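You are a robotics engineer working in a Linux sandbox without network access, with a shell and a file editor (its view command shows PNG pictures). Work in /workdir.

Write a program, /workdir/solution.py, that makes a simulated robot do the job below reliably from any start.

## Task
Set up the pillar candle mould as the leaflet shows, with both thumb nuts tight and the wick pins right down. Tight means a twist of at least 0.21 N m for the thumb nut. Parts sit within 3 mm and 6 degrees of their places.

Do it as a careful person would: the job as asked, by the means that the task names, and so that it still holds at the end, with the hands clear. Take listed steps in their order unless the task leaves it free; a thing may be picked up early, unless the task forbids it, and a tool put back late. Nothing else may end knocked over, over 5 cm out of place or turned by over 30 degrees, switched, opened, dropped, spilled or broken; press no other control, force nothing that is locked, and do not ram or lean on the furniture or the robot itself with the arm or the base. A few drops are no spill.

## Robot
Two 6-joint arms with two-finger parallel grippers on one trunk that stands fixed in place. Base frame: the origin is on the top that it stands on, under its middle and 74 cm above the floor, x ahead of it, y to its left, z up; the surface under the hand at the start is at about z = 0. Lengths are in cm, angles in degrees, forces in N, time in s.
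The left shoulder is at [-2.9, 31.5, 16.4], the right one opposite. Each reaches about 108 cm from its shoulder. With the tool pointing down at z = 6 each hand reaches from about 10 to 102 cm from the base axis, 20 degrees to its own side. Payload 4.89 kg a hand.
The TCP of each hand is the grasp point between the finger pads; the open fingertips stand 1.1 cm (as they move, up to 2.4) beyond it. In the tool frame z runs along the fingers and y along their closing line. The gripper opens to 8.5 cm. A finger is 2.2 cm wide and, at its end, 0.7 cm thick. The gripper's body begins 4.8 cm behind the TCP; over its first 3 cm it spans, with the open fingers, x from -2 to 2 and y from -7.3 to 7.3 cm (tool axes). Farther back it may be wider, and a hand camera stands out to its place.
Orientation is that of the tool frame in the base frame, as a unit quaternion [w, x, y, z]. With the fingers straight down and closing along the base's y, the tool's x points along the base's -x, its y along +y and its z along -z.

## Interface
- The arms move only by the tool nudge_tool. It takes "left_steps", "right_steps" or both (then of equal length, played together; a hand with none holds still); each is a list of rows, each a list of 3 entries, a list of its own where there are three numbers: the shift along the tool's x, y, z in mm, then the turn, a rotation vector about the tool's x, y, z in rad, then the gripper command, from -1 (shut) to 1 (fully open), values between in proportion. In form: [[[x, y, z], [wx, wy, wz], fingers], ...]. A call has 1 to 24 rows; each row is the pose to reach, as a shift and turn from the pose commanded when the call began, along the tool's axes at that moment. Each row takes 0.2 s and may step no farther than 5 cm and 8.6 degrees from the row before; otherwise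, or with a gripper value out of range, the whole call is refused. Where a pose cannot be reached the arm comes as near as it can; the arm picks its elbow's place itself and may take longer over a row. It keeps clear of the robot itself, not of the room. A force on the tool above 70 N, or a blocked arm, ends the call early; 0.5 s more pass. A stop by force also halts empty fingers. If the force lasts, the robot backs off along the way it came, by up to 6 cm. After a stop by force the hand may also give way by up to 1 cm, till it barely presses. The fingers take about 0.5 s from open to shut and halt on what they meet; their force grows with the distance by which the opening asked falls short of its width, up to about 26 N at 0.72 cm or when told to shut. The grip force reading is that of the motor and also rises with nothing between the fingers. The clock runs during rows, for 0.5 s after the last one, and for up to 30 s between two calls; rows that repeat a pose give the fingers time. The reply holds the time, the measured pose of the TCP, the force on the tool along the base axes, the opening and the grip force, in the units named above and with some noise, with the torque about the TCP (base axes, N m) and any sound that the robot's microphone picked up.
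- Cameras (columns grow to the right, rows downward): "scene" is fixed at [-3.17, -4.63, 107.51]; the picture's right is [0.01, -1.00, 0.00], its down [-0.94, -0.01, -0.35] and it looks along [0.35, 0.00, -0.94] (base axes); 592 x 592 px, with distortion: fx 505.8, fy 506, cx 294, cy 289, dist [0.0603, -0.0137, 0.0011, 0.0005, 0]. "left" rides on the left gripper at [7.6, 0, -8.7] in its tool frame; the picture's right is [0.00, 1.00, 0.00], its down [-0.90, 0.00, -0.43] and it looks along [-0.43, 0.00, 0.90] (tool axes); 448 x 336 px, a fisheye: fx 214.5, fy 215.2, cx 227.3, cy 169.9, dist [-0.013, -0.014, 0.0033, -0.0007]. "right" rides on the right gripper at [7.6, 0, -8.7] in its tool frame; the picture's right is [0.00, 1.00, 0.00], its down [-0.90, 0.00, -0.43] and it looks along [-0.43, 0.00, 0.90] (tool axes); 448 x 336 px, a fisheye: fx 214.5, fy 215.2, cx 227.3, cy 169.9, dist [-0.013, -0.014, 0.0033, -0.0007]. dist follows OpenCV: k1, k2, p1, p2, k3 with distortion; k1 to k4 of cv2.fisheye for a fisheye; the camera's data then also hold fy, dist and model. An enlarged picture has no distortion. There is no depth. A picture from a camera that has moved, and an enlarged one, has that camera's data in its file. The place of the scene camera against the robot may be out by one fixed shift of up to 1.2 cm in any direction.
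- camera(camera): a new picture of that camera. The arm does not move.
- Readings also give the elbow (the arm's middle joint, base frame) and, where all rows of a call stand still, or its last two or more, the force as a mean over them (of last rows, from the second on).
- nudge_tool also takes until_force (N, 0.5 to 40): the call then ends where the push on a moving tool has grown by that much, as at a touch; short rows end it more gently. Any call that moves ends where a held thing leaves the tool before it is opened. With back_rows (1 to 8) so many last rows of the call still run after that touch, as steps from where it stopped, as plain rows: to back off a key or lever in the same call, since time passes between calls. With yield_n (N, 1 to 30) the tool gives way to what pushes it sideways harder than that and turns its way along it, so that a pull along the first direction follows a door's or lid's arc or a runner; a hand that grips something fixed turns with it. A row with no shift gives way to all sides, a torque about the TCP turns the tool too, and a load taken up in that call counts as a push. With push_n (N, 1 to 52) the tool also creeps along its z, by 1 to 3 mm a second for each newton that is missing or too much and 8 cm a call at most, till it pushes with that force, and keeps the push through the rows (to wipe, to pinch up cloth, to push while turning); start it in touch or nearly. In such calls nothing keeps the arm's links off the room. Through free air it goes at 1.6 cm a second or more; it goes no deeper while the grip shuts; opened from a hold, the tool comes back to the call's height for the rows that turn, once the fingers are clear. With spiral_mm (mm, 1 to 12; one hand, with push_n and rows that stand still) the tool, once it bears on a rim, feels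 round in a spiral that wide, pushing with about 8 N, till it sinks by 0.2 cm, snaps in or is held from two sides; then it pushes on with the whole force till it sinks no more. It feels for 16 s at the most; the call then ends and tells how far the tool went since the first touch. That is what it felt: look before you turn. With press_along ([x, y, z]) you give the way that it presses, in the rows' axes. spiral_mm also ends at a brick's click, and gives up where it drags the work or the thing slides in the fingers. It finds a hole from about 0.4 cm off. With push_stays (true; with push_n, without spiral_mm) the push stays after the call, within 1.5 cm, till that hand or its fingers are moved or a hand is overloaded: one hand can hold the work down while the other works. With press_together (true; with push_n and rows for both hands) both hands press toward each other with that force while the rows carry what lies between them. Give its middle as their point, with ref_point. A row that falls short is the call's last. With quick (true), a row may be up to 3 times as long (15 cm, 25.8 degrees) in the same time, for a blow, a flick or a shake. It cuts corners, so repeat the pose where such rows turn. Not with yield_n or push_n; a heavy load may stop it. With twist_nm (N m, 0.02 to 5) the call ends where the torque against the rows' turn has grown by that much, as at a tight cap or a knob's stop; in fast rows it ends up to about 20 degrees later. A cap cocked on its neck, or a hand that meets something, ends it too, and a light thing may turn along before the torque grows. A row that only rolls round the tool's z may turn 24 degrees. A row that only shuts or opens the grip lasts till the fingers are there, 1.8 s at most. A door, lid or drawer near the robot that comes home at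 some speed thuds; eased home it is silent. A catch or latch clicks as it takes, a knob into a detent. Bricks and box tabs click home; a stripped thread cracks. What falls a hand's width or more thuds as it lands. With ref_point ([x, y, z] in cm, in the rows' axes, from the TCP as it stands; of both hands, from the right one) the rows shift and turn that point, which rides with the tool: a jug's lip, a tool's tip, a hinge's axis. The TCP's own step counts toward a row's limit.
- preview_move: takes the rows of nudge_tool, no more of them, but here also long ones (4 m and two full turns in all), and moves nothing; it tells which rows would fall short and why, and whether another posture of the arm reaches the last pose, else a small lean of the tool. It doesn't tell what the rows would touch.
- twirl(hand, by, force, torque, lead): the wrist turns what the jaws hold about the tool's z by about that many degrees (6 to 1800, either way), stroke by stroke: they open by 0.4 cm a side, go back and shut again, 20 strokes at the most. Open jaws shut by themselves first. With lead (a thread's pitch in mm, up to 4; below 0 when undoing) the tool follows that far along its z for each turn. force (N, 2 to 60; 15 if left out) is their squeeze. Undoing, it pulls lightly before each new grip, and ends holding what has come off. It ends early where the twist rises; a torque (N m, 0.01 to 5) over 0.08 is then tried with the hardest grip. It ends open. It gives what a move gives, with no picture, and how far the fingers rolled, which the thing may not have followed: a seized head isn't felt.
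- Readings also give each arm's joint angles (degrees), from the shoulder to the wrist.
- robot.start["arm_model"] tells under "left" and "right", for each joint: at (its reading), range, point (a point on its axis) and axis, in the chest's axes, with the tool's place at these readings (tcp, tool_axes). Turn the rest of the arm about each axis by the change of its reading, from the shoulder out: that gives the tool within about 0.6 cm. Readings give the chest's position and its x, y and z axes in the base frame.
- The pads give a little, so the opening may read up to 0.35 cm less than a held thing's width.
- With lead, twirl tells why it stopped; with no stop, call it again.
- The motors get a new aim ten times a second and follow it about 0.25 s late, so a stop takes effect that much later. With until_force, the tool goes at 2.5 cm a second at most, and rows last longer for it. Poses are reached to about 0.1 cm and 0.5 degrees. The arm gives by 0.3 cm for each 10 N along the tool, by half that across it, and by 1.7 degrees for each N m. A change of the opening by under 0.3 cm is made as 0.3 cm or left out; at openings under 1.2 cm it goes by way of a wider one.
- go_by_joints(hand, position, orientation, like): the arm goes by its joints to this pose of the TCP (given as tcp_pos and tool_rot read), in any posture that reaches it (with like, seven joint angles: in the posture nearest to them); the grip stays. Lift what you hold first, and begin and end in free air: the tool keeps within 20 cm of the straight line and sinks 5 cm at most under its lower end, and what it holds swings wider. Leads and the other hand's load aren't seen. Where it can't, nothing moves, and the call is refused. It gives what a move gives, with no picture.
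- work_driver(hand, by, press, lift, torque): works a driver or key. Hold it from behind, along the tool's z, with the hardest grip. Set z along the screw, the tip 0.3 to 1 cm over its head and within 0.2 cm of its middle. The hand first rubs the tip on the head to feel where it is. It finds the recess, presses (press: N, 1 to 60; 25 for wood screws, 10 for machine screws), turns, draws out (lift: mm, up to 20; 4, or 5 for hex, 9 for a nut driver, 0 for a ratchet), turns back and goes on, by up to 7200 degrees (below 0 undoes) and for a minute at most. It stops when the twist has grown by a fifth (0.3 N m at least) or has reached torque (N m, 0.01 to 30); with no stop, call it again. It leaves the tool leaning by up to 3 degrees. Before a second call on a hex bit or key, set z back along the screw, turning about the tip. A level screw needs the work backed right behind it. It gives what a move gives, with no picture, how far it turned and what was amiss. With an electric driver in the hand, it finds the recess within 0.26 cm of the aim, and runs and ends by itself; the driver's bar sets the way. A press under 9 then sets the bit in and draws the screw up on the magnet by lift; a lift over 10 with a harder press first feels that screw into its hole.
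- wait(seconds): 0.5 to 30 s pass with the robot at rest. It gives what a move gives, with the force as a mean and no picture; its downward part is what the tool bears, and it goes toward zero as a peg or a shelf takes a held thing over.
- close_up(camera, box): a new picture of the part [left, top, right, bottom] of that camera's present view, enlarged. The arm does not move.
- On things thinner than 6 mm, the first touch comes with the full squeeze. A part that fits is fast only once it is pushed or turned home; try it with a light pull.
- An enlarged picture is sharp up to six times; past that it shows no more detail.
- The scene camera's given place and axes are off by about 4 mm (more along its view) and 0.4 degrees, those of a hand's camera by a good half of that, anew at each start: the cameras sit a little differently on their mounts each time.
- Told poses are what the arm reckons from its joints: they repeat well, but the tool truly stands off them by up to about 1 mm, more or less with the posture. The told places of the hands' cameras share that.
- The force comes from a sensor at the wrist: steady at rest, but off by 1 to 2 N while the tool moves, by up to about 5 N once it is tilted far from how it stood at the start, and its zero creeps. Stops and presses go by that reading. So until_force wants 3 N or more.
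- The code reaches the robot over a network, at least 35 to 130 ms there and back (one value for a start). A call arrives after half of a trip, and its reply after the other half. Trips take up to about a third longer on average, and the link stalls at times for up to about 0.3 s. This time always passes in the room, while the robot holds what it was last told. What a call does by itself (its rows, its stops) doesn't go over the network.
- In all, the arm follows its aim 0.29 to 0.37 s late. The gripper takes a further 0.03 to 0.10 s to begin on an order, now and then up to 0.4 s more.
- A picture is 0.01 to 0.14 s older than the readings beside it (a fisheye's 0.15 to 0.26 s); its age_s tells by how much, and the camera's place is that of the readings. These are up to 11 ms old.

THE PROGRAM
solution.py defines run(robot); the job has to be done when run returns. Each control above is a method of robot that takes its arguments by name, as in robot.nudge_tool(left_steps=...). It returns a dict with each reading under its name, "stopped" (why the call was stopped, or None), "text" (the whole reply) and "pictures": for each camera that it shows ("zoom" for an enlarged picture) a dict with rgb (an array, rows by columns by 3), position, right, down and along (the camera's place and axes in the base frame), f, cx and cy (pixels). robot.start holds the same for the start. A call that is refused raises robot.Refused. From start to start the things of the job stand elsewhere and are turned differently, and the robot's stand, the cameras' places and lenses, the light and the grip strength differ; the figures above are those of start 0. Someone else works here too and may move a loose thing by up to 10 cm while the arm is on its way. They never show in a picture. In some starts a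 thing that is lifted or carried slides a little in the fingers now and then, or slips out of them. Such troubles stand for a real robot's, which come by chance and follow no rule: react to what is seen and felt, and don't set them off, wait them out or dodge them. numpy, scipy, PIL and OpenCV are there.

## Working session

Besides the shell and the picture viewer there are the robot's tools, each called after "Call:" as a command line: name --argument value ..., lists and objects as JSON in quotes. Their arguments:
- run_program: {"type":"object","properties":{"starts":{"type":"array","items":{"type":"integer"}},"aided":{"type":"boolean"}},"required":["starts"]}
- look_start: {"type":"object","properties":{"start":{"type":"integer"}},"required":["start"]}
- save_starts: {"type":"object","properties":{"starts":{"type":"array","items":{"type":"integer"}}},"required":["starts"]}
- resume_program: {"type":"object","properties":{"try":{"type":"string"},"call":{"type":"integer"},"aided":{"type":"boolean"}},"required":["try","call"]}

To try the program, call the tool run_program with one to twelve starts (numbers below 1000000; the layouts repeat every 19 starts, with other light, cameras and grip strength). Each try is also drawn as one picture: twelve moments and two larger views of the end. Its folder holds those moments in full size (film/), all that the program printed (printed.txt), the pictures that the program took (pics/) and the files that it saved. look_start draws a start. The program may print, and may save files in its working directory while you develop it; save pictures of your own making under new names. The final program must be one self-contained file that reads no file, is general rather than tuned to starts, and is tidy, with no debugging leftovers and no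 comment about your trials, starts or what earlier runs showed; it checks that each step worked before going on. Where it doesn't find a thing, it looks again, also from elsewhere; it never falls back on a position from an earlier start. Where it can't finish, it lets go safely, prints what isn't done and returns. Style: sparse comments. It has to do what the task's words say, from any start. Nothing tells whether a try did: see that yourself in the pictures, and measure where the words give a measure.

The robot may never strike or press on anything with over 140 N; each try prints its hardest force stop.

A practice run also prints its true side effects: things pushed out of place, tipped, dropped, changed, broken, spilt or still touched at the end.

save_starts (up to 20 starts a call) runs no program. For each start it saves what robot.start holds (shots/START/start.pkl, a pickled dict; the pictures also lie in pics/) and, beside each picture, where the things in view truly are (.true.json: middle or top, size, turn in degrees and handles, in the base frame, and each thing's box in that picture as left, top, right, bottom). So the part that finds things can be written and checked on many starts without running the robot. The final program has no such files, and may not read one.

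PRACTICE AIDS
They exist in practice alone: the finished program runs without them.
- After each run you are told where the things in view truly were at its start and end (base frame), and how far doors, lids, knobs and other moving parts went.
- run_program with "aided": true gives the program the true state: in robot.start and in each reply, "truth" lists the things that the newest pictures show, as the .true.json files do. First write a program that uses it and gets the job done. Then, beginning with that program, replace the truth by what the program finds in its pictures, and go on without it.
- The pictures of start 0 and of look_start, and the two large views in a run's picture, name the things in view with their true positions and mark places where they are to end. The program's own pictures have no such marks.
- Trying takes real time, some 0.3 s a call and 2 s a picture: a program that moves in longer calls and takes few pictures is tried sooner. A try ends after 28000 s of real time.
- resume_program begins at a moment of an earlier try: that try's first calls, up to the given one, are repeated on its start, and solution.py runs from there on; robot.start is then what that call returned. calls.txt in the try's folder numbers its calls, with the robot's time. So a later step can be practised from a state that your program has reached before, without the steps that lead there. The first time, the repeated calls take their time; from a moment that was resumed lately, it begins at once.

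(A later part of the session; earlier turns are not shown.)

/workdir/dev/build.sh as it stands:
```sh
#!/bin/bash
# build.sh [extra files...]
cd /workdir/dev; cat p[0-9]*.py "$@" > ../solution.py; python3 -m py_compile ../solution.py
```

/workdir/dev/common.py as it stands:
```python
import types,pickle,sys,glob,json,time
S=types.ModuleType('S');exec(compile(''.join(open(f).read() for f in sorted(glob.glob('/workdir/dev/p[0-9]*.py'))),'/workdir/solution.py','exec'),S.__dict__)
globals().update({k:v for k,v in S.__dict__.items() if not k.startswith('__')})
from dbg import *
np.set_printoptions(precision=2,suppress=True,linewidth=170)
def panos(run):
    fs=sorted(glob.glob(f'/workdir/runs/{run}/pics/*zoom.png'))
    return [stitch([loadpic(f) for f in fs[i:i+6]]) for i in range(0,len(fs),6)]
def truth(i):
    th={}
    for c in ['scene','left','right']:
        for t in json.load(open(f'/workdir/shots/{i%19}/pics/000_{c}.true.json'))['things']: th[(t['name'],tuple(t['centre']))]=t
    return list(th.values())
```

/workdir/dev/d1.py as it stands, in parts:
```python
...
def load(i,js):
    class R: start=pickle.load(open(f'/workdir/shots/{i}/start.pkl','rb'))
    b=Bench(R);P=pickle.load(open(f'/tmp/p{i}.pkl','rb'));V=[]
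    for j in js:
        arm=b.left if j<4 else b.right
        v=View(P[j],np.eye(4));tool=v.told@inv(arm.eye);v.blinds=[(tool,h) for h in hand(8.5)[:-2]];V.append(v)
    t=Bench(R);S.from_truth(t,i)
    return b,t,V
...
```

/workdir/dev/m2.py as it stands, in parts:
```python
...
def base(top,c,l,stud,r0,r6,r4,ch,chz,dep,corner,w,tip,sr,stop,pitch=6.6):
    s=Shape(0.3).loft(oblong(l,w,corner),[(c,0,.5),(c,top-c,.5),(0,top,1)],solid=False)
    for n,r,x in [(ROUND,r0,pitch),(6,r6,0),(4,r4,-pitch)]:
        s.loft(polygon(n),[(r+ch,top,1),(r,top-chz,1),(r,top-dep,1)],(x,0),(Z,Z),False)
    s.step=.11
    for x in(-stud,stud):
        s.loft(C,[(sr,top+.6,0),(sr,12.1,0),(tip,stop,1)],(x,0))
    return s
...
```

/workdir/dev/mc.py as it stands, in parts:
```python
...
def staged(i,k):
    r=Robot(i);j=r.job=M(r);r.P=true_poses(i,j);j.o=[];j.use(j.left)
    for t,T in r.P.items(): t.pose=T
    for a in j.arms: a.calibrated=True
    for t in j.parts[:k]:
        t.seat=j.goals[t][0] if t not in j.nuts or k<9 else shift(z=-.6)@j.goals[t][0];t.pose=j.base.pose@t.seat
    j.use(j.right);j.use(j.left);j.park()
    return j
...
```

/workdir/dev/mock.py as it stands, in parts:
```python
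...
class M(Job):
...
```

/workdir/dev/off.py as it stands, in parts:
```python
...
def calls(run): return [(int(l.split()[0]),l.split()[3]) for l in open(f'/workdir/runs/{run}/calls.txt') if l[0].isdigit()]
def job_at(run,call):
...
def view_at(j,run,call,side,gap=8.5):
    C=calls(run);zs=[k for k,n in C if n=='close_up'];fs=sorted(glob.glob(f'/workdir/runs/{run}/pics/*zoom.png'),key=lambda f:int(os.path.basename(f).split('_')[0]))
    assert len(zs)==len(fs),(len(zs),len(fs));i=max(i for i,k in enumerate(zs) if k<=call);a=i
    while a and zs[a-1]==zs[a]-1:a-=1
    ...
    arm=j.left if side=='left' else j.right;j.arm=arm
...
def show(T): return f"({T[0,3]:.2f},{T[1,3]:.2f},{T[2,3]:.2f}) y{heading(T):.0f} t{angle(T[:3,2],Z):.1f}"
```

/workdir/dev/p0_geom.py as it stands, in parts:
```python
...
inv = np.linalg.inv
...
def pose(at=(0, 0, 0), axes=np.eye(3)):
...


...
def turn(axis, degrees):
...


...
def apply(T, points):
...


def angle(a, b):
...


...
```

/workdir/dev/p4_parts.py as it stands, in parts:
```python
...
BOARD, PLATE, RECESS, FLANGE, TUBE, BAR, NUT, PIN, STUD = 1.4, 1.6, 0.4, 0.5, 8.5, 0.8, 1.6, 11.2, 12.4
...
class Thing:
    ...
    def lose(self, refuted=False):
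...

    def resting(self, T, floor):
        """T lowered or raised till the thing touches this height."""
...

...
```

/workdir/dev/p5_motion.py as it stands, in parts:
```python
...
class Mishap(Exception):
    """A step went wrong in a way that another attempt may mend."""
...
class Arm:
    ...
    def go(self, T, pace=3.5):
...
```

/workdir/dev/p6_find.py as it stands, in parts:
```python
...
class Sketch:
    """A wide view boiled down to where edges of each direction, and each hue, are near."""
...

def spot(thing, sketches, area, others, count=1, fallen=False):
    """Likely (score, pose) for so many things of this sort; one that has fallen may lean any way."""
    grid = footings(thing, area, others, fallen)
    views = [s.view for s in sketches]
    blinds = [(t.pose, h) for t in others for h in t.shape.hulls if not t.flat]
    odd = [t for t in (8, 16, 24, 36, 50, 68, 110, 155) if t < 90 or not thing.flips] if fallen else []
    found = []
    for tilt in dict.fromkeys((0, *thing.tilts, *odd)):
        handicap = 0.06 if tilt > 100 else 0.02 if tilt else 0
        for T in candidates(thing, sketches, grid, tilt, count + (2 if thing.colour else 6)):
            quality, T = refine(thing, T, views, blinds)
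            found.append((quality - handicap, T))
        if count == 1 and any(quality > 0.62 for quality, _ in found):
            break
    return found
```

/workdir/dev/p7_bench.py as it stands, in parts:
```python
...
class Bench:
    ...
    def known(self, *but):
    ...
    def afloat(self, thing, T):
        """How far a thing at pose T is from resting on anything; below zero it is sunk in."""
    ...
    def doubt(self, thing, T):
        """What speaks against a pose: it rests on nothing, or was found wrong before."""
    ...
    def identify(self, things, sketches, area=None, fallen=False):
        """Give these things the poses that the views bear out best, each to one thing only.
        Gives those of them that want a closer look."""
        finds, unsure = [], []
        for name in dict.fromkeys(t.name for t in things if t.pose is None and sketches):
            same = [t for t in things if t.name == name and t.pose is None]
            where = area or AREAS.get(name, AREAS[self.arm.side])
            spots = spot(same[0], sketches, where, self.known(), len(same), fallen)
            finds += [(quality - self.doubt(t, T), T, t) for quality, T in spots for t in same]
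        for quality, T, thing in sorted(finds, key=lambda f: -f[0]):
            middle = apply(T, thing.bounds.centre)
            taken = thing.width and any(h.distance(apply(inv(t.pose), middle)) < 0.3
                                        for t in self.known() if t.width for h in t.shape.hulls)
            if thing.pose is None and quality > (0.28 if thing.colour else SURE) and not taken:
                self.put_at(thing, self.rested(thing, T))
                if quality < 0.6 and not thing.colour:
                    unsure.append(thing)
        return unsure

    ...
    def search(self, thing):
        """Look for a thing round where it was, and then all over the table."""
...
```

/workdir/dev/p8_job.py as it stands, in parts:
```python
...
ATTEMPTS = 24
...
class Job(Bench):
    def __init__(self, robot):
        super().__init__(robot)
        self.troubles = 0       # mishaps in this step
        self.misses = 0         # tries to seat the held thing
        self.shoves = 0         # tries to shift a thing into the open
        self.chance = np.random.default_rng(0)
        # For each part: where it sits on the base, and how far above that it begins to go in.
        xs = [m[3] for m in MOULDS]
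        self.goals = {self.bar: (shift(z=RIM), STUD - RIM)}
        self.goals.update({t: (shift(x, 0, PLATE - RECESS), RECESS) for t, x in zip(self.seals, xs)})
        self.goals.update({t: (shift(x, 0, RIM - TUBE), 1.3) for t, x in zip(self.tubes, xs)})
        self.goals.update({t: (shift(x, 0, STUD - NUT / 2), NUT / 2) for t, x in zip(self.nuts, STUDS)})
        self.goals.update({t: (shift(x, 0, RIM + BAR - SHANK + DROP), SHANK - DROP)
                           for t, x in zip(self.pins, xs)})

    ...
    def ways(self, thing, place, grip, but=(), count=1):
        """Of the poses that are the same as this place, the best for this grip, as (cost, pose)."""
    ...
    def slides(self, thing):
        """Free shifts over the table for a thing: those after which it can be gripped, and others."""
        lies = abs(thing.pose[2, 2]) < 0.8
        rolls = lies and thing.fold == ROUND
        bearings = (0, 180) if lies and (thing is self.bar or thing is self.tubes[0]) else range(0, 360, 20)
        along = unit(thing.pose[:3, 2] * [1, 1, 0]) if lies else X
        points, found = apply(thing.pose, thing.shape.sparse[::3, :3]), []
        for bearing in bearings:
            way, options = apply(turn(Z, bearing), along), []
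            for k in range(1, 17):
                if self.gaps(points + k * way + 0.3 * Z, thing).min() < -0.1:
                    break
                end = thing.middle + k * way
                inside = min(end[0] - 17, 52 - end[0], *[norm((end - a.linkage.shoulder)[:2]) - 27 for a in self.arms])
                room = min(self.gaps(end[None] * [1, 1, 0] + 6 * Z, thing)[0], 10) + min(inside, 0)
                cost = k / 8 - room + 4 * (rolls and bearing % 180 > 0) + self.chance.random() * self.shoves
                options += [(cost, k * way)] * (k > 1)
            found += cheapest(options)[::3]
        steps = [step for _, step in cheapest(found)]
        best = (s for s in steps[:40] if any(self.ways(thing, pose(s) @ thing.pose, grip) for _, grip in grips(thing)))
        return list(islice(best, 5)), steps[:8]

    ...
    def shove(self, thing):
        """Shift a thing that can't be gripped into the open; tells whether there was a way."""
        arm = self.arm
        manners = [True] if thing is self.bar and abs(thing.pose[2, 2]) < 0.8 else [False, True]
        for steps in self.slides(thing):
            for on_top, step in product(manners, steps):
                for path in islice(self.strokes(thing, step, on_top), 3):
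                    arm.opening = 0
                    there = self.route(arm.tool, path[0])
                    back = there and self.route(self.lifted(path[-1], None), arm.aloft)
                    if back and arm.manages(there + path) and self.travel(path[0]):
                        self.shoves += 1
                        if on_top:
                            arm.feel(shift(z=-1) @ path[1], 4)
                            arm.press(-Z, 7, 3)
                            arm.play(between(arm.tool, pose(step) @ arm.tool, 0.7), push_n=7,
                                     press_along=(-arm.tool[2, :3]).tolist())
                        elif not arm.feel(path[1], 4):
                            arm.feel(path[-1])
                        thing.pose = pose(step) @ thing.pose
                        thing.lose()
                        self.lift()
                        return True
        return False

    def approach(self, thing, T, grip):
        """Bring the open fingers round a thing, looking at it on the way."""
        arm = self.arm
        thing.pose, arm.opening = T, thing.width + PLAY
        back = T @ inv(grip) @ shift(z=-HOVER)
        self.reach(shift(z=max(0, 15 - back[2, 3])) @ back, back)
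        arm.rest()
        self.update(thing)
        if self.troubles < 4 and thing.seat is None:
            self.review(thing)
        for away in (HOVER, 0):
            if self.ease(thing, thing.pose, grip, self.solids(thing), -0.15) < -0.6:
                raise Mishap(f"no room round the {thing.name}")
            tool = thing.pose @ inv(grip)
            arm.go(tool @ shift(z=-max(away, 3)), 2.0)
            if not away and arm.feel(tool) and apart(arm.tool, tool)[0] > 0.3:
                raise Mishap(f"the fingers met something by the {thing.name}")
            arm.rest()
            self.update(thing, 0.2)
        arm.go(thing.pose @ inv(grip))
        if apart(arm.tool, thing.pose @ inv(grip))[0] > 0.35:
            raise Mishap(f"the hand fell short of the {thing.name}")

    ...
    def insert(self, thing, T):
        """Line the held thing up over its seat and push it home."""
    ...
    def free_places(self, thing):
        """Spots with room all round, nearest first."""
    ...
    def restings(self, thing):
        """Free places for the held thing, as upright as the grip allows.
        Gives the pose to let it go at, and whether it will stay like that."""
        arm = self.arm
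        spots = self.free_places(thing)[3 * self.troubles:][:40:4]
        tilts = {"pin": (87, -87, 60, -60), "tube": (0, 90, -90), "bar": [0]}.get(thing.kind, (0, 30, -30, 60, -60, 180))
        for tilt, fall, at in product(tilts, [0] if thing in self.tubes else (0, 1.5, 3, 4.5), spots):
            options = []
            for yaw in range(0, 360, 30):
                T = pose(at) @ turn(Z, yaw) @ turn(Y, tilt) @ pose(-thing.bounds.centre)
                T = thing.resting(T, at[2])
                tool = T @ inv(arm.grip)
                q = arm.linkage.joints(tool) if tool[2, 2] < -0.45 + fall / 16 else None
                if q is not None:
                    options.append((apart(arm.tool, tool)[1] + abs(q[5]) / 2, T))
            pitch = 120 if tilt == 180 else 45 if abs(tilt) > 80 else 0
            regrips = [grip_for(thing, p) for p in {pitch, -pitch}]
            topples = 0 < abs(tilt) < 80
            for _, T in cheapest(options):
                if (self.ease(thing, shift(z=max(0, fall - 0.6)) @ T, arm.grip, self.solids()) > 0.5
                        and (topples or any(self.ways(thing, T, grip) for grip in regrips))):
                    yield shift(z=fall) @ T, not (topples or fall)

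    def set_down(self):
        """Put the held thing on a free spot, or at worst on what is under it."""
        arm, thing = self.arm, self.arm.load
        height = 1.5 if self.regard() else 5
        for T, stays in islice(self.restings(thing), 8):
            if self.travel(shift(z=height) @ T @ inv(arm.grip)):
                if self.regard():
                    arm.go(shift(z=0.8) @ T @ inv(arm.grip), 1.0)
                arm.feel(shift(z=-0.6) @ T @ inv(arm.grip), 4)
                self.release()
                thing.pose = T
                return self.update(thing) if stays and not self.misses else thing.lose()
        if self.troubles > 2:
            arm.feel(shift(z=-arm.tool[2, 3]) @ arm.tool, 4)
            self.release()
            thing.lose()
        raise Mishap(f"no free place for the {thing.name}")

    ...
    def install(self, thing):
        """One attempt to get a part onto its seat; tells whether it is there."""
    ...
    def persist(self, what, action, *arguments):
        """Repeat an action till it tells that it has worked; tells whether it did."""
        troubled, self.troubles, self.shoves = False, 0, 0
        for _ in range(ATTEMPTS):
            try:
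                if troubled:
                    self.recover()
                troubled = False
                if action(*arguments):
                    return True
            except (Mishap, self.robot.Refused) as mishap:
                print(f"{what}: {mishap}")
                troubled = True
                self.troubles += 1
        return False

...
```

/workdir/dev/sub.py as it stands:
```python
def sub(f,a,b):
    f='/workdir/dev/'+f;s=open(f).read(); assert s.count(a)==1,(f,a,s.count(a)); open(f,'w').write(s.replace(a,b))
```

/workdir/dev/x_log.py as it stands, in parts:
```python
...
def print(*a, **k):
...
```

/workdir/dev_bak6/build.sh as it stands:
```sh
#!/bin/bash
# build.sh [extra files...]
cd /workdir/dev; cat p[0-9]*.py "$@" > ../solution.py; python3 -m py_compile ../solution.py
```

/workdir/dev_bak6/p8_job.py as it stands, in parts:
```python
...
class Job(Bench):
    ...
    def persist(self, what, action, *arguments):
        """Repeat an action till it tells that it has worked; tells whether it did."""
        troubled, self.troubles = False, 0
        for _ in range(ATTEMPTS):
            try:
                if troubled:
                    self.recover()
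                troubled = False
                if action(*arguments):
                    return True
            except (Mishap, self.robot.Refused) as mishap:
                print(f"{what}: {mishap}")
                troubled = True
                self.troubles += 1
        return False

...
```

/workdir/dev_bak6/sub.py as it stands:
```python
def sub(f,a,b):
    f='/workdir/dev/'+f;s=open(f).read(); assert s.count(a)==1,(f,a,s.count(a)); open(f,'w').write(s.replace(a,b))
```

View /tmp/a.png

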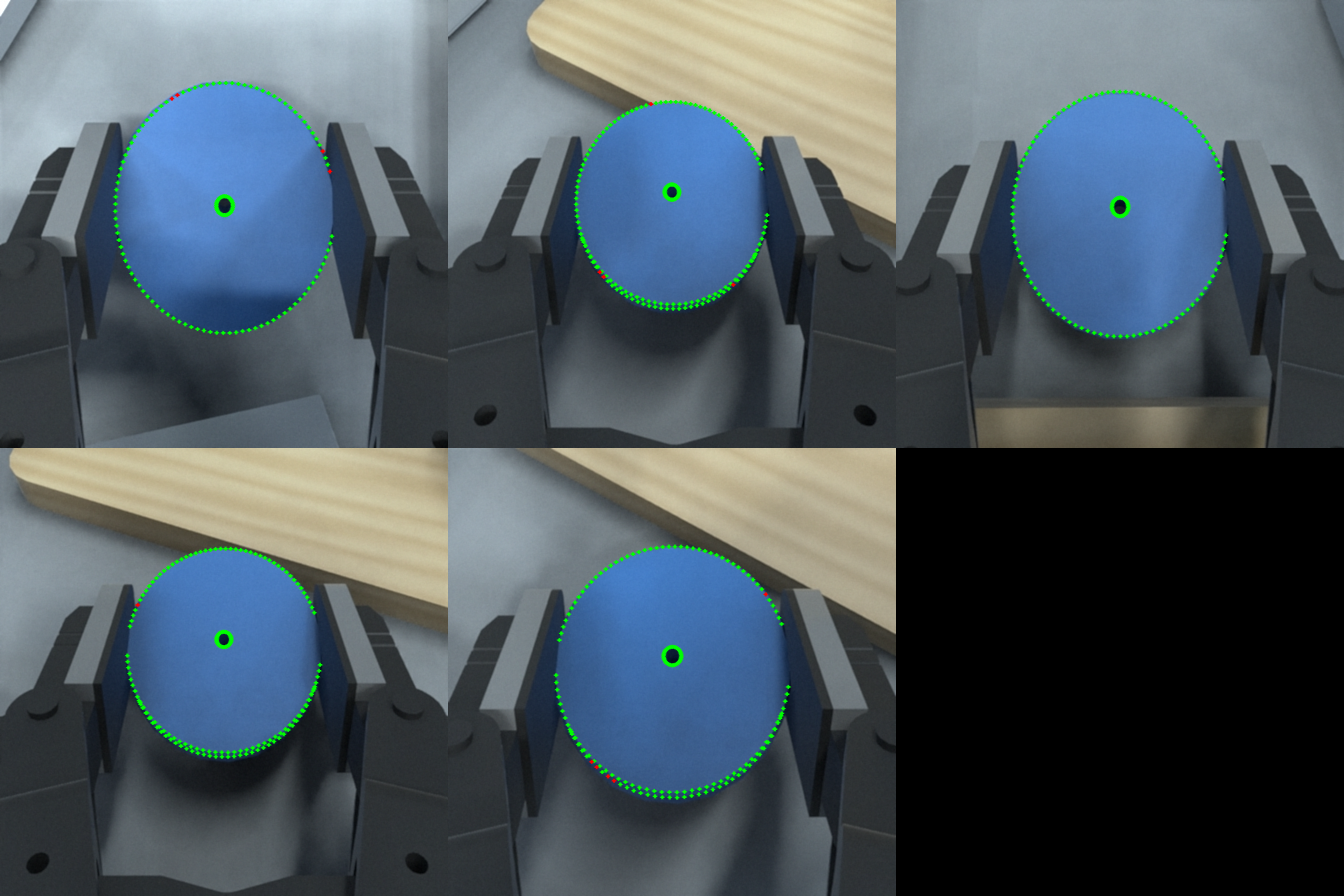

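```bash
cd /workdir/dev; cat >> off.py <<'EOF'
def sketches_at(j,run,call,side,n=3):
    C=calls(run);zs=[k for k,m in C if m=='close_up' and k<=call];ends=[k for k in zs if k+1 not in zs and k-8 in zs and k-4 in zs and k-1 in zs][-n:];out=[]
    for e in ends:
        v=view_at(j,run,e,side);out.append(Sketch(v))
    return out
EOF
cat > t_flip.py <<'EOF'
from off import *
import re
for d in sorted(glob.glob('/workdir/runs/'+sys.argv[1])):
    run=d.split('/')[-1];side='left';n=0;dropped=False
    for l in open(d+'/log.txt'):
        m=re.search(r'(TAKE|SHOVE) (left|right)',l)
        if m:side=m[2]
        if 'not in the hand' in l:dropped=True
        m=re.match(r'\[(\d+) .*identify (\w+ (seal|nut)) \(([-\d.]+),([-\d.]+),([-\d.]+)\).* t([\d.]+) .*(tt\d+)',l)
        if m and dropped:
            dropped=False;c=int(m[1]);j=job_at(run,c);x,y=float(m[4]),float(m[5])
            t=[t for t in j.parts if t.name==m[2] and t.seat is None][0];t.pose=None
            for k in j.props:
                if k.pose is not None:k.pose=k.resting(k.pose,0)
            sk=sketches_at(j,run,c,side);t0=time.time()
            sp=spot(t,sk,(x-8,x+8,y-8,y+8),j.known(),1,True)
            r=sorted([(q-j.doubt(t,T),q,T) for q,T in sp],key=lambda f:-f[0]);other=[f for f in r if abs(angle(f[2][:3,2],Z)-angle(r[0][2][:3,2],Z))>40]
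            print(run,c,m[2],m[8],'was t',m[7],'|',*[f'{a:.2f}({q:.2f}) {show(T)} af {j.afloat(t,T):.2f} |' for a,q,T in r[:1]+other[:1]],f'{time.time()-t0:.0f}s',flush=True)
        elif 'identify' in l and 'MISS' not in l:dropped=False
EOF
timeout 500 python3 -u t_flip.py '016*' > /tmp/o1 2>&1 & timeout 500 python3 -u t_flip.py '018*' 2>&1 | cut -c1-220; wait; cut -c1-220 /tmp/o1
```

```text
018_start73 230 round seal tt0 was t 0.0 | 0.52(0.52) (18.70,1.61,1.41) y0 t0.0 af -0.07 | 0.29(0.35) (18.76,1.87,2.96) y-1 t180.0 af -0.27 | 7s
018_start73 354 hexagonal seal tt0 was t 0.0 | 0.75(0.75) (26.53,3.92,1.63) y7 t0.0 af 0.10 | 1s
018_start73 479 square seal tt180 was t 180.0 | 0.67(0.67) (31.07,16.74,1.85) y46 t180.0 af 0.09 | 0.37(0.37) (31.08,16.84,1.18) y45 t20.1 af 0.16 | 2s
018_start73 988 thumb nut tt180 was t 0.0 | 0.50(0.71) (34.68,-8.82,-0.47) y-6 t0.0 af -0.47 | 1s
018_start74 308 square seal tt0 was t 0.0 | 0.75(0.75) (44.02,31.89,1.48) y48 t0.0 af 0.08 | 1s
018_start75 327 round seal tt0 was t 0.0 | 0.74(0.74) (26.14,18.85,1.43) y-0 t0.0 af 0.03 | 1s
018_start82 335 square seal tt14 was t 14.6 | 0.68(0.68) (34.60,26.22,0.83) y41 t14.6 af 0.04 | 1s
018_start82 738 thumb nut tt180 was t 0.0 | 0.49(0.71) (36.90,-2.58,0.92) y18 t0.0 af -0.48 | 1s
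018_start83 218 round seal tt180 was t 180.0 | 0.68(0.68) (23.19,12.67,1.87) y1 t180.0 af 0.11 | 0.39(0.39) (23.31,12.58,1.13) y-134 t24.4 af 0.10 | 2s
018_start84 694 thumb nut tt180 was t 0.0 | 0.51(0.75) (23.78,-19.06,-0.50) y17 t0.0 af -0.50 | 1s
016_start60 198 round seal tt34 was t 35.3 | 0.51(0.59) (16.79,25.56,1.75) y-90 t35.3 af 0.30 | 0.43(0.43) (16.36,25.53,2.43) y94 t159.0 af 0.11 | 5s
016_start62 864 thumb nut tt0 was t 0.0 | 0.67(0.68) (24.15,-25.01,1.61) y22 t0.0 af 0.21 | 1s
016_start65 214 hexagonal seal tt0 was t 180.0 | 0.46(0.46) (26.27,-7.31,1.46) y45 t0.0 af 0.08 | 0.34(0.34) (26.38,-6.97,3.08) y45 t180.0 af -0.06 | 7s
016_start66 606 thumb nut tt0 was t 0.0 | 0.71(0.71) (20.38,-25.60,1.50) y24 t0.0 af 0.10 | 1s
016_start66 798 thumb nut tt90 was t 89.9 | 0.48(0.48) (19.78,-10.37,1.50) y14 t90.2 af 0.09 | 0.43(0.43) (15.28,-7.04,11.68) y-5 t0.0 af -0.09 | 7s
016_start69 186 round seal tt0 was t 0.0 | 0.81(0.82) (17.93,27.83,0.21) y1 t0.0 af 0.21 | 1s
016_start69 247 round seal tt0 was t 0.0 | 0.82(0.84) (17.90,27.84,0.23) y-0 t0.0 af 0.23 | 1s
016_start69 314 round seal tt0 was t 0.0 | 0.84(0.84) (18.11,28.29,0.18) y-0 t0.0 af 0.18 | 1s
016_start69 465 square seal tt180 was t 180.0 | 0.71(0.71) (37.79,19.68,3.33) y54 t180.0 af 0.17 | 0.28(0.28) (38.18,19.86,1.55) y56 t7.3 af -0.18 | 2s
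016_start70 266 square seal tt0 was t 0.0 | 0.78(0.78) (44.65,22.63,1.49) y67 t0.0 af 0.09 | 1s
016_start71 210 hexagonal seal tt6 was t 0.0 | 0.63(0.63) (45.78,24.36,1.98) y31 t0.0 af -0.15 | 1s
016_start72 740 thumb nut tt0 was t 0.0 | 0.70(0.72) (31.09,-0.59,1.93) y5 t0.0 af 0.23 | 0s
016_start72 1120 thumb nut tt0 was t 0.0 | 0.65(0.70) (37.32,-32.43,1.67) y8 t0.0 af 0.27 | 1s
```

```bash
cd /workdir/dev; cat > /tmp/e1.py <<'EOF'
import sys; sys.path.insert(0,'/workdir/dev')
from sub import sub
sub('p6_find.py','def spot(thing, sketches, area, others, count=1, fallen=False):','def spot(thing, sketches, area, others, doubt, count, fallen):')
sub('p6_find.py','found.append((quality - handicap, T))','found.append((quality - handicap - doubt(thing, T), T))')
sub('p7_bench.py','''self.known(), len(same), fallen)
            finds += [(quality - self.doubt(t, T), T, t) for''','''self.known(), self.doubt, len(same), fallen)
            finds += [(quality, T, t) for''')
sub('t_flip.py',"j.known(),1,True)","j.known(),j.doubt,1,True)")
sub('t_flip.py',"(q-j.doubt(t,T),q,T)","(q,q+j.doubt(t,T),T)")
EOF
python3 /tmp/e1.py; timeout 500 python3 -u t_flip.py '016*' > /tmp/o1 2>&1 & timeout 500 python3 -u t_flip.py '018*' 2>&1 | grep nut| cut -c1-220; wait; grep nut /tmp/o1 | cut -c1-220
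```

```text
018_start73 988 thumb nut tt180 was t 0.0 | 0.66(0.66) (34.69,-8.82,1.56) y-7 t180.0 af -0.04 | 0.50(0.71) (34.68,-8.82,-0.47) y-6 t0.0 af -0.47 | 2s
018_start82 738 thumb nut tt180 was t 0.0 | 0.57(0.68) (36.92,-2.57,1.06) y-132 t0.0 af -0.34 | 0.56(0.56) (36.88,-2.60,2.92) y18 t180.0 af -0.08 | 8s
018_start84 694 thumb nut tt180 was t 0.0 | 0.62(0.62) (23.80,-19.08,1.51) y20 t180.0 af -0.09 | 0.51(0.75) (23.78,-19.06,-0.50) y17 t0.0 af -0.50 | 8s
016_start62 864 thumb nut tt0 was t 0.0 | 0.67(0.68) (24.15,-25.01,1.61) y22 t0.0 af 0.21 | 1s
016_start66 606 thumb nut tt0 was t 0.0 | 0.71(0.71) (20.38,-25.60,1.50) y24 t0.0 af 0.10 | 1s
016_start66 798 thumb nut tt90 was t 89.9 | 0.48(0.48) (19.78,-10.37,1.50) y14 t90.2 af 0.09 | 0.43(0.43) (15.28,-7.04,11.68) y-5 t0.0 af -0.09 | 7s
016_start72 740 thumb nut tt0 was t 0.0 | 0.70(0.72) (31.09,-0.59,1.93) y5 t0.0 af 0.23 | 1s
016_start72 1120 thumb nut tt0 was t 0.0 | 0.65(0.70) (37.32,-32.43,1.67) y8 t0.0 af 0.27 | 1s
```

```bash
cd /workdir/dev; cat > /tmp/e1.py <<'EOF'
import sys; sys.path.insert(0,'/workdir/dev')
from sub import sub
sub('p6_find.py','''        handicap = 0.06 if tilt > 100 else 0.02 if tilt else 0
''','')
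sub('p6_find.py','quality - handicap - doubt','quality - 0.02 * bool(tilt) - doubt')
sub('p8_job.py','''        arm.go(thing.pose @ inv(grip))
        if apart''','''        if thing in self.nuts and thing.seat is None and self.afloat(thing, thing.pose) < -0.35:
            thing.lose(refuted=True)
            raise Mishap("the thumb nut lies the other way up")
        arm.go(thing.pose @ inv(grip))
        if apart''')
EOF
python3 /tmp/e1.py; ./build.sh; cat > t_turn.py <<'EOF'
from mc import *
for i in map(int,sys.argv[1:]):
  for k in (0,1,2,7):
    j=staged(i,k);t=j.parts[k];j.robot.P[t]=t.pose=t.resting(pose((30+i%3*4,14-i%2*28*(k>2)+j.base.pose[1,3],0))@turn(Z,i*40)@turn(X,180),0)
    if j.afloat(t,t.pose)<-.1:j.robot.P[t]=t.pose=t.resting(t.pose,BOARD)
    j.o=[];t0=time.time();log=[]
    rel=Job.release
    def r(s):log.append(f'rel t{angle(s.arm.load.pose[:3,2],Z):.0f} z{apply(s.arm.load.pose,s.arm.load.bounds.points)[:,2].min():.1f} hand{angle(s.arm.tool[:3,2],-Z):.0f}');rel(s)
    M.release=r
    for _ in range(3):
        try:j.install(t)
        except Mishap as e:log.append(str(e))
        if t.pose is None:
            P=j.robot.P[t];tl=angle(P[:3,2],Z);j.robot.P[t]=t.resting(pose(P[:3,3])@turn(X,0 if tl<70 else 180),0)
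        if t.seat is not None:break
    print(i,t.name,*j.o,log,f'{time.time()-t0:.0f}s',flush=True)
EOF
timeout 400 python3 -u t_turn.py 0 1 2 > /tmp/o1 2>&1 & timeout 400 python3 -u t_turn.py 3 4 5 2>&1 | cut -c1-250; wait; cut -c1-250 /tmp/o1
```

```text
Traceback (most recent call last):
  File "/workdir/dev/t_turn.py", line 11, in <module>
    try:j.install(t)
        ~~~~~~~~~^^^
  File "/workdir/solution.py", line 1714, in install
    self.set_down()
    ~~~~~~~~~~~~~^^
  File "/workdir/dev/mock.py", line 76, in set_down
    t=s.arm.load;Job.set_down(s);s.o.append(f'>({t.middle[0]:.0f},{t.middle[1]:.0f})')
                                                 ^^^^^^^^
  File "/workdir/solution.py", line 515, in middle
    return apply(self.pose, self.bounds.centre)
  File "/workdir/solution.py", line 45, in apply
    return points @ T[:3, :3].T + T[:3, 3]
                    ~^^^^^^^^
TypeError: 'NoneType' object is not subscriptable
Traceback (most recent call last):
  File "/workdir/dev/t_turn.py", line 11, in <module>
    try:j.install(t)
        ~~~~~~~~~^^^
  File "/workdir/solution.py", line 1714, in install
    self.set_down()
    ~~~~~~~~~~~~~^^
  File "/workdir/dev/mock.py", line 76, in set_down
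    t=s.arm.load;Job.set_down(s);s.o.append(f'>({t.middle[0]:.0f},{t.middle[1]:.0f})')
                                                 ^^^^^^^^
  File "/workdir/solution.py", line 515, in middle
    return apply(self.pose, self.bounds.centre)
  File "/workdir/solution.py", line 45, in apply
    return points @ T[:3, :3].T + T[:3, 3]
                    ~^^^^^^^^
TypeError: 'NoneType' object is not subscriptable
```

```bash
cd /workdir/dev; sed -i "s/s.o.append(f'>({t.middle\[0\]:.0f},{t.middle\[1\]:.0f})')/m=t.last if t.pose is None else t.middle;s.o.append(f'>({m[0]:.0f},{m[1]:.0f})')/" mock.py; sed -i 's/    rel=Job.release/    rel=Job.release;j.last=None/' t_turn.py; timeout 400 python3 -u t_turn.py 0 1 2 > /tmp/o1 2>&1 & timeout 400 python3 -u t_turn.py 3 4 5 2>&1 | cut -c1-250; wait; cut -c1-250 /tmp/o1
```

```text
3 round seal rotu/20 >(38,50) rose/120 >(34,14) rose ['rel t0 z-0.2 hand20', 'rel t60 z2.8 hand60', 'rel t0 z1.2 hand0'] 7s
3 hexagonal seal rotu/20 >(38,50) hese/120 >(34,14) hese ['rel t0 z-0.2 hand20', 'rel t60 z2.8 hand60', 'rel t0 z1.2 hand0'] 6s
3 square seal rotu/20 >(42,16) sqse/135 >(28,16) sqse ['rel t0 z-0.2 hand20', 'rel t60 z4.3 hand75', 'rel t0 z1.2 hand0'] 3s
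3 thumb nut R:thnu/120 >(26,18) views2/3 thnu ['rel t60 z4.3 hand60', 'rel t0 z11.6 hand0'] 5s
4 round seal rotu/30 >(34,50) rose/120 >(24,10) rose ['rel t0 z-0.2 hand30', 'rel t60 z2.8 hand60', 'rel t0 z1.2 hand0'] 4s
4 hexagonal seal rotu/30 >(34,50) hese/120 >(26,10) hese ['rel t0 z-0.2 hand30', 'rel t60 z2.8 hand60', 'rel t0 z1.2 hand0'] 4s
4 square seal rotu/30 >(34,50) sqse/135 >(26,10) sqse/120 >(26,10) ['rel t0 z-0.2 hand30', 'rel t180 z-0.2 hand45', 'rel t60 z2.8 hand60'] 5s
4 thumb nut thnu/135 >(24,10) thnu/120 >(26,12) thnu ['rel t180 z-0.2 hand45', 'rel t60 z4.3 hand60', 'rel t0 z11.6 hand0'] 4s
5 round seal rotu/45 >(42,2) rose/135 ['rel t0 z-0.2 hand45', 'no free place for the round seal', 'no free place for the round seal'] 5s
5 hexagonal seal rotu/45 >(42,2) hese/135 ['rel t0 z-0.2 hand45', 'no free place for the hexagonal seal', 'no free place for the hexagonal seal'] 4s
5 square seal rotu/45 >(42,2) sqse/150 ['rel t0 z-0.2 hand45', 'no free place for the square seal', 'no free place for the square seal'] 11s
5 thumb nut dragTrue R:thnu/135 >(40,-6) R:thnu/120 >(44,-6) ['rel t180 z-0.2 hand45', 'rel t60 z4.3 hand60'] 11s
0 round seal rose/120 >(40,14) rose ['rel t60 z2.8 hand60', 'rel t0 z1.2 hand0'] 4s
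0 hexagonal seal hese/135 >(40,14) hese/120 >(40,14) hese ['rel t180 z-0.2 hand45', 'rel t60 z2.8 hand60', 'rel t0 z1.2 hand0'] 4s
0 square seal sqse/135 >(40,14) sqse/120 >(40,14) sqse ['rel t180 z-0.2 hand45', 'rel t60 z2.8 hand60', 'rel t0 z1.2 hand0'] 4s
0 thumb nut thnu/120 >(38,16) thnu ['rel t60 z4.3 hand60', 'rel t0 z11.6 hand0'] 4s
   unreachable [26.   12.31  2.76]
   unreachable [26.   12.31  2.76]
1 round seal rose/150 >(26,12) rose/120 >(24,12) rose ['rel t180 z-0.2 hand30', 'rel t60 z2.8 hand60', 'rel t0 z1.2 hand0'] 6s
1 hexagonal seal hese/150 >(26,14) hese/120 >(26,14) hese ['rel t180 z-0.2 hand30', 'rel t60 z2.8 hand60', 'rel t0 z1.2 hand0'] 4s
1 square seal sqse/165 >(26,16) sqse/120 >(26,16) sqse ['rel t180 z-0.2 hand15', 'rel t60 z2.8 hand60', 'rel t0 z1.2 hand0'] 4s
1 thumb nut R:thnu/120 >(26,14) thnu/135 >(26,14) thnu/135 >(26,14) ['rel t180 z-0.2 hand60', 'rel t180 z-0.2 hand45', 'rel t180 z-0.2 hand45'] 8s
2 round seal rotu/20 >(36,46) rose/120 >(26,4) rose ['rel t0 z-0.2 hand20', 'rel t60 z2.8 hand60', 'rel t0 z1.2 hand0'] 5s
2 hexagonal seal rotu/20 >(36,46) hese/120 >(26,4) hese ['rel t0 z-0.2 hand20', 'rel t60 z2.8 hand60', 'rel t0 z1.2 hand0'] 5s
2 square seal rotu/20 >(36,46) sqse/120 >(26,4) sqse ['rel t0 z-0.2 hand20', 'rel t60 z2.8 hand60', 'rel t0 z1.2 hand0'] 5s
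2 thumb nut dragTrue thnu/165 >(36,38) thnu/135 >(26,6) ['rel t180 z-0.2 hand15', 'rel t60 z4.3 hand75'] 10s
```

```bash
cd /workdir/dev; cat > /tmp/e1.py <<'EOF'
import sys; sys.path.insert(0,'/workdir/dev')
from sub import sub
f='p8_job.py'
sub(f,'''        spots = self.free_places(thing)[3 * self.troubles:][:40:4]
''','''        spots = self.free_places(thing)[:120]
        spots = spots[:40:4] if self.tries < 3 and not self.troubles else self.chance.permutation(spots)[:14]
''')
sub(f,"and (topples or any(self.ways(","and (topples or self.troubles > 3 or any(self.ways(")
sub(f,"if self.troubles > 2:\n            arm.feel","if self.troubles > 5:\n            arm.feel")
sub(f,'''        self.troubles = 0       # mishaps in this step
''','''        self.tries = 0          # attempts so far in this step
        self.troubles = 0       # mishaps in this step
''')
sub(f,'''        self.shoves = 0         # tries to shift a thing into the open
''','')
sub(f,'''                        self.shoves += 1
''','')
sub(f,"self.chance.random() * self.shoves","self.chance.random() * self.tries / 2")
sub(f,'''troubled, self.troubles, self.shoves = False, 0, 0
        for _ in range(ATTEMPTS):''','''troubled, self.troubles = False, 0
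        for self.tries in range(ATTEMPTS):''')
sub('t_turn.py',"for _ in range(3):","j.troubles=0\n    for j.tries in range(10):")
sub('t_turn.py',"log.append(str(e))","log.append(str(e)[:14]);j.troubles+=1")
sub('t_turn.py',"f'rel t{","f't{")
sub('t_turn.py',"} hand{","} h{")
EOF
python3 /tmp/e1.py; ./build.sh; timeout 400 python3 -u t_turn.py 1 6 7 > /tmp/o1 2>&1 & timeout 400 python3 -u t_turn.py 5 8 11 2>&1 | cut -c1-250; wait; cut -c1-250 /tmp/o1
```

```text
5 round seal rotu/45 >(42,2) rose/135 >(40,-8) rose/150 >(40,-8) rose/150 >(44,-8) rose/150 >(42,-8) rose/150 >(40,-8) ['t0 z-0.2 h45', 'no free place ', 'no free place ', 'no free place ', 'no free place ', 't180 z1.3 h45', 't180 z-0.2 h30', 't180 z
5 hexagonal seal rotu/45 >(42,2) hese/135 >(40,-8) hese/150 >(42,-8) hese/165 >(44,-8) hese/150 >(42,-8) hese/150 >(44,-8) ['t0 z-0.2 h45', 'no free place ', 'no free place ', 'no free place ', 'no free place ', 't180 z1.3 h45', 't180 z-0.2 h30', 't1
5 square seal rotu/45 >(42,2) sqse/150 >(40,12) sqse/135 >(40,12) sqse/135 >(40,12) sqse/135 >(42,12) sqse/135 >(40,12) ['t0 z-0.2 h45', 'no free place ', 'no free place ', 'no free place ', 't180 z-0.2 h30', 't180 z-0.2 h45', 't180 z-0.2 h45', 'no f
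5 thumb nut dragTrue R:thnu/135 >(40,-6) R:thnu/120 >(44,-6) R:thnu ['t180 z-0.2 h45', 't60 z4.3 h60', 't0 z11.6 h0'] 11s
8 round seal rotu/20 >(36,48) rose/135 >(28,4) rose/120 >(26,4) rose ['t0 z-0.2 h20', 'no free place ', 't180 z-0.2 h45', 't60 z2.8 h60', 't0 z1.2 h0'] 28s
8 hexagonal seal rotu/20 >(36,48) hese/135 >(28,4) hese/120 >(46,-2) hese ['t0 z-0.2 h20', 'no free place ', 't180 z-0.2 h45', 't60 z2.8 h60', 't0 z1.2 h0'] 15s
8 square seal rotu/20 >(36,48) sqse/135 >(26,4) sqse/120 >(26,4) sqse ['t0 z-0.2 h20', 't180 z-0.2 h45', 't60 z2.8 h60', 't0 z1.2 h0'] 7s
8 thumb nut thnu/180 >(38,6) thnu/120 >(38,6) thnu ['t180 z-0.2 h0', 't60 z4.3 h60', 't0 z11.6 h0'] 5s
11 round seal rotu/20 >(36,42) rose/135 >(46,2) rose/120 >(48,-2) rose ['t0 z-0.2 h20', 't180 z-0.2 h45', 't60 z2.8 h60', 't0 z1.2 h0'] 10s
11 hexagonal seal rotu/20 >(36,42) hese/135 >(46,2) hese/135 >(46,2) hese/135 >(46,-0) hese/135 >(46,-0) hese/135 >(44,-4) hese/120 >(48,0) hese ['t0 z-0.2 h20', 't180 z-0.2 h45', 't180 z-0.2 h45', 't180 z-0.2 h45', 't180 z-0.2 h45', 't180 z-0.2 h45'
11 square seal rotu/20 >(36,42) sqse/135 >(44,2) sqse/120 >(48,2) sqse ['t0 z-0.2 h20', 't180 z-0.2 h45', 't60 z2.8 h60', 't0 z1.2 h0'] 7s
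11 thumb nut R:thnu/135 >(44,-8) R:thnu/120 >(46,-10) R:thnu ['t180 z-0.2 h45', 't60 z4.3 h60', 't0 z11.6 h0'] 7s
   unreachable [26.   12.31  2.76]
   unreachable [26.   12.31  2.76]
1 round seal rose/150 >(26,12) rose/120 >(24,12) rose ['t180 z-0.2 h30', 't60 z2.8 h60', 't0 z1.2 h0'] 6s
1 hexagonal seal hese/150 >(26,14) hese/120 >(26,14) hese ['t180 z-0.2 h30', 't60 z2.8 h60', 't0 z1.2 h0'] 4s
1 square seal sqse/165 >(26,16) sqse/120 >(26,16) sqse ['t180 z-0.2 h15', 't60 z2.8 h60', 't0 z1.2 h0'] 4s
1 thumb nut R:thnu/120 >(26,14) thnu/135 >(26,14) thnu/135 >(26,14) thnu/135 >(24,12) thnu/120 >(34,16) thnu ['t180 z-0.2 h60', 't180 z-0.2 h45', 't180 z-0.2 h45', 't180 z-0.2 h45', 't60 z4.3 h60', 't0 z11.6 h0'] 14s
6 round seal rotu/45 >(24,6) hetu >(36,4) dragFalse dragFalse views2/3 dragFalse dragFalse views2/3 dragFalse dragFalse views2/3 dragFalse dragFalse views2/3 dragFalse dragFalse views2/3 dragFalse dragFalse views2/3 dragFalse dragFalse views2/3 dragF
6 hexagonal seal rotu/45 >(24,6) hetu >(36,4) dragFalse dragFalse views2/3 dragFalse dragFalse views2/3 dragFalse dragFalse views2/3 dragFalse dragFalse views2/3 dragFalse dragFalse views2/3 dragFalse dragFalse views2/3 dragFalse dragFalse views2/3 d
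6 square seal rotu/45 >(24,6) sqse/135 >(42,4) sqse/135 >(42,4) sqse/135 >(44,4) sqse/135 >(40,4) sqse/135 >(44,4) ['t0 z-0.2 h45', 'no free place ', 'no free place ', 'no free place ', 'no free place ', 't180 z-0.2 h45', 't180 z-0.2 h45', 't180 z-0.
6 thumb nut thnu/120 >(28,4) thnu ['t60 z4.3 h60', 't0 z11.6 h0'] 5s
7 round seal R:hetu/10 >(44,6) hetu >(44,6) hetu >(44,6) hetu >(42,2) hetu >(42,8) hetu >(38,48) R:clba ['t0 z-0.2 h10', 't0 z-0.2 h0', 't0 z-0.2 h0', 't0 z-0.2 h0', 't0 z-0.2 h0', 't0 z-0.2 h0', 'no free place ', 'no free place ', 'no free place ', 
7 hexagonal seal R:hetu/10 >(44,8) hetu >(44,6) hetu >(44,6) hetu >(44,6) hetu >(40,48) dragFalse dragFalse sqtu/70 >(42,10) hese/120 >(44,0) hese ['t0 z-0.2 h10', 't0 z-0.2 h0', 't0 z-0.2 h0', 't0 z-0.2 h0', 't0 z-0.2 h0', "the hands can'", 't90 z-0
7 square seal R:hetu/10 >(44,4) hetu >(44,4) hetu >(44,4) hetu >(36,50) dragFalse dragFalse sqtu/70 >(42,2) sqse/120 >(46,14) sqse/45 >(36,12) sqse ['t0 z-0.2 h10', 't0 z-0.2 h0', 't0 z-0.2 h0', 't0 z-0.2 h0', "the hands can'", 't90 z-0.2 h20', 't60 
7 thumb nut R:thnu/120 >(32,14) views2/3 thnu ['t60 z4.3 h60', 't0 z11.6 h0'] 4s
```

```bash
cd /workdir && ls && ls dev && wc -l dev/p*.py solution.py && cat dev/runmock.sh dev/build.sh
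```

```text
__pycache__
dev
dev_bak6
mont.py
pics
runs
shots
solution.py
start0
build.sh
common.py
d1.py
d2.py
d3.py
d4.py
d5.py
d6.py
d7.py
d8.py
dbg.py
l.py
l2.py
lg.py
m1.py
m2.py
m3.py
m4.py
mc.py
mc2.py
mc3.py
mkp.py
mock.py
off.py
p0_geom.py
p1_shapes.py
p2_arm.py
p3_vision.py
p4_parts.py
p5_motion.py
p6_find.py
p7_bench.py
p8_job.py
runmock.sh
sub.py
t1.py
t2.py
t3.py
t4.py
t5.py
t6.py
t_flip.py
t_turn.py
vs.py
why.py
x1.py
x2.py
x3.py
x4.py
x4a.py
x5.py
x6.py
x7.py
x_aid.py
x_core.py
x_drop.py
x_log.py
    73 dev/p0_geom.py
   119 dev/p1_shapes.py
    92 dev/p2_arm.py
   191 dev/p3_vision.py
   154 dev/p4_parts.py
   216 dev/p5_motion.py
   156 dev/p6_find.py
   278 dev/p7_bench.py
   586 dev/p8_job.py
  1865 solution.py
  3730 total
cd /workdir/dev
f(){ grep -v unreach | uniq -c | cut -c7-200 | sed 's/R:clba R:thnu[/0-9]* R:thnu[/0-9]* R:wipi[/0-9]* R:wipi[/0-9]* R:wipi.*/ok/'; }
( (timeout 250 python3 -u mock.py 0 1 2 3 4 5 6 7 8 9 2>&1;  SEED=1 timeout 120 python3 -u mock.py 5 7 12 14 15 16 2>&1) | f > /tmp/o1 & (timeout 250 python3 -u mock.py 10 11 12 13 14 15 16 17 18 2>&1; SEED=2 timeout 120 python3 -u mock.py 5 7 12 14 15 16 2>&1) | f > /tmp/o2; wait); cat /tmp/o1 /tmp/o2 | head -60
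#!/bin/bash
# build.sh [extra files...]
cd /workdir/dev; cat p[0-9]*.py "$@" > ../solution.py; python3 -m py_compile ../solution.py
```

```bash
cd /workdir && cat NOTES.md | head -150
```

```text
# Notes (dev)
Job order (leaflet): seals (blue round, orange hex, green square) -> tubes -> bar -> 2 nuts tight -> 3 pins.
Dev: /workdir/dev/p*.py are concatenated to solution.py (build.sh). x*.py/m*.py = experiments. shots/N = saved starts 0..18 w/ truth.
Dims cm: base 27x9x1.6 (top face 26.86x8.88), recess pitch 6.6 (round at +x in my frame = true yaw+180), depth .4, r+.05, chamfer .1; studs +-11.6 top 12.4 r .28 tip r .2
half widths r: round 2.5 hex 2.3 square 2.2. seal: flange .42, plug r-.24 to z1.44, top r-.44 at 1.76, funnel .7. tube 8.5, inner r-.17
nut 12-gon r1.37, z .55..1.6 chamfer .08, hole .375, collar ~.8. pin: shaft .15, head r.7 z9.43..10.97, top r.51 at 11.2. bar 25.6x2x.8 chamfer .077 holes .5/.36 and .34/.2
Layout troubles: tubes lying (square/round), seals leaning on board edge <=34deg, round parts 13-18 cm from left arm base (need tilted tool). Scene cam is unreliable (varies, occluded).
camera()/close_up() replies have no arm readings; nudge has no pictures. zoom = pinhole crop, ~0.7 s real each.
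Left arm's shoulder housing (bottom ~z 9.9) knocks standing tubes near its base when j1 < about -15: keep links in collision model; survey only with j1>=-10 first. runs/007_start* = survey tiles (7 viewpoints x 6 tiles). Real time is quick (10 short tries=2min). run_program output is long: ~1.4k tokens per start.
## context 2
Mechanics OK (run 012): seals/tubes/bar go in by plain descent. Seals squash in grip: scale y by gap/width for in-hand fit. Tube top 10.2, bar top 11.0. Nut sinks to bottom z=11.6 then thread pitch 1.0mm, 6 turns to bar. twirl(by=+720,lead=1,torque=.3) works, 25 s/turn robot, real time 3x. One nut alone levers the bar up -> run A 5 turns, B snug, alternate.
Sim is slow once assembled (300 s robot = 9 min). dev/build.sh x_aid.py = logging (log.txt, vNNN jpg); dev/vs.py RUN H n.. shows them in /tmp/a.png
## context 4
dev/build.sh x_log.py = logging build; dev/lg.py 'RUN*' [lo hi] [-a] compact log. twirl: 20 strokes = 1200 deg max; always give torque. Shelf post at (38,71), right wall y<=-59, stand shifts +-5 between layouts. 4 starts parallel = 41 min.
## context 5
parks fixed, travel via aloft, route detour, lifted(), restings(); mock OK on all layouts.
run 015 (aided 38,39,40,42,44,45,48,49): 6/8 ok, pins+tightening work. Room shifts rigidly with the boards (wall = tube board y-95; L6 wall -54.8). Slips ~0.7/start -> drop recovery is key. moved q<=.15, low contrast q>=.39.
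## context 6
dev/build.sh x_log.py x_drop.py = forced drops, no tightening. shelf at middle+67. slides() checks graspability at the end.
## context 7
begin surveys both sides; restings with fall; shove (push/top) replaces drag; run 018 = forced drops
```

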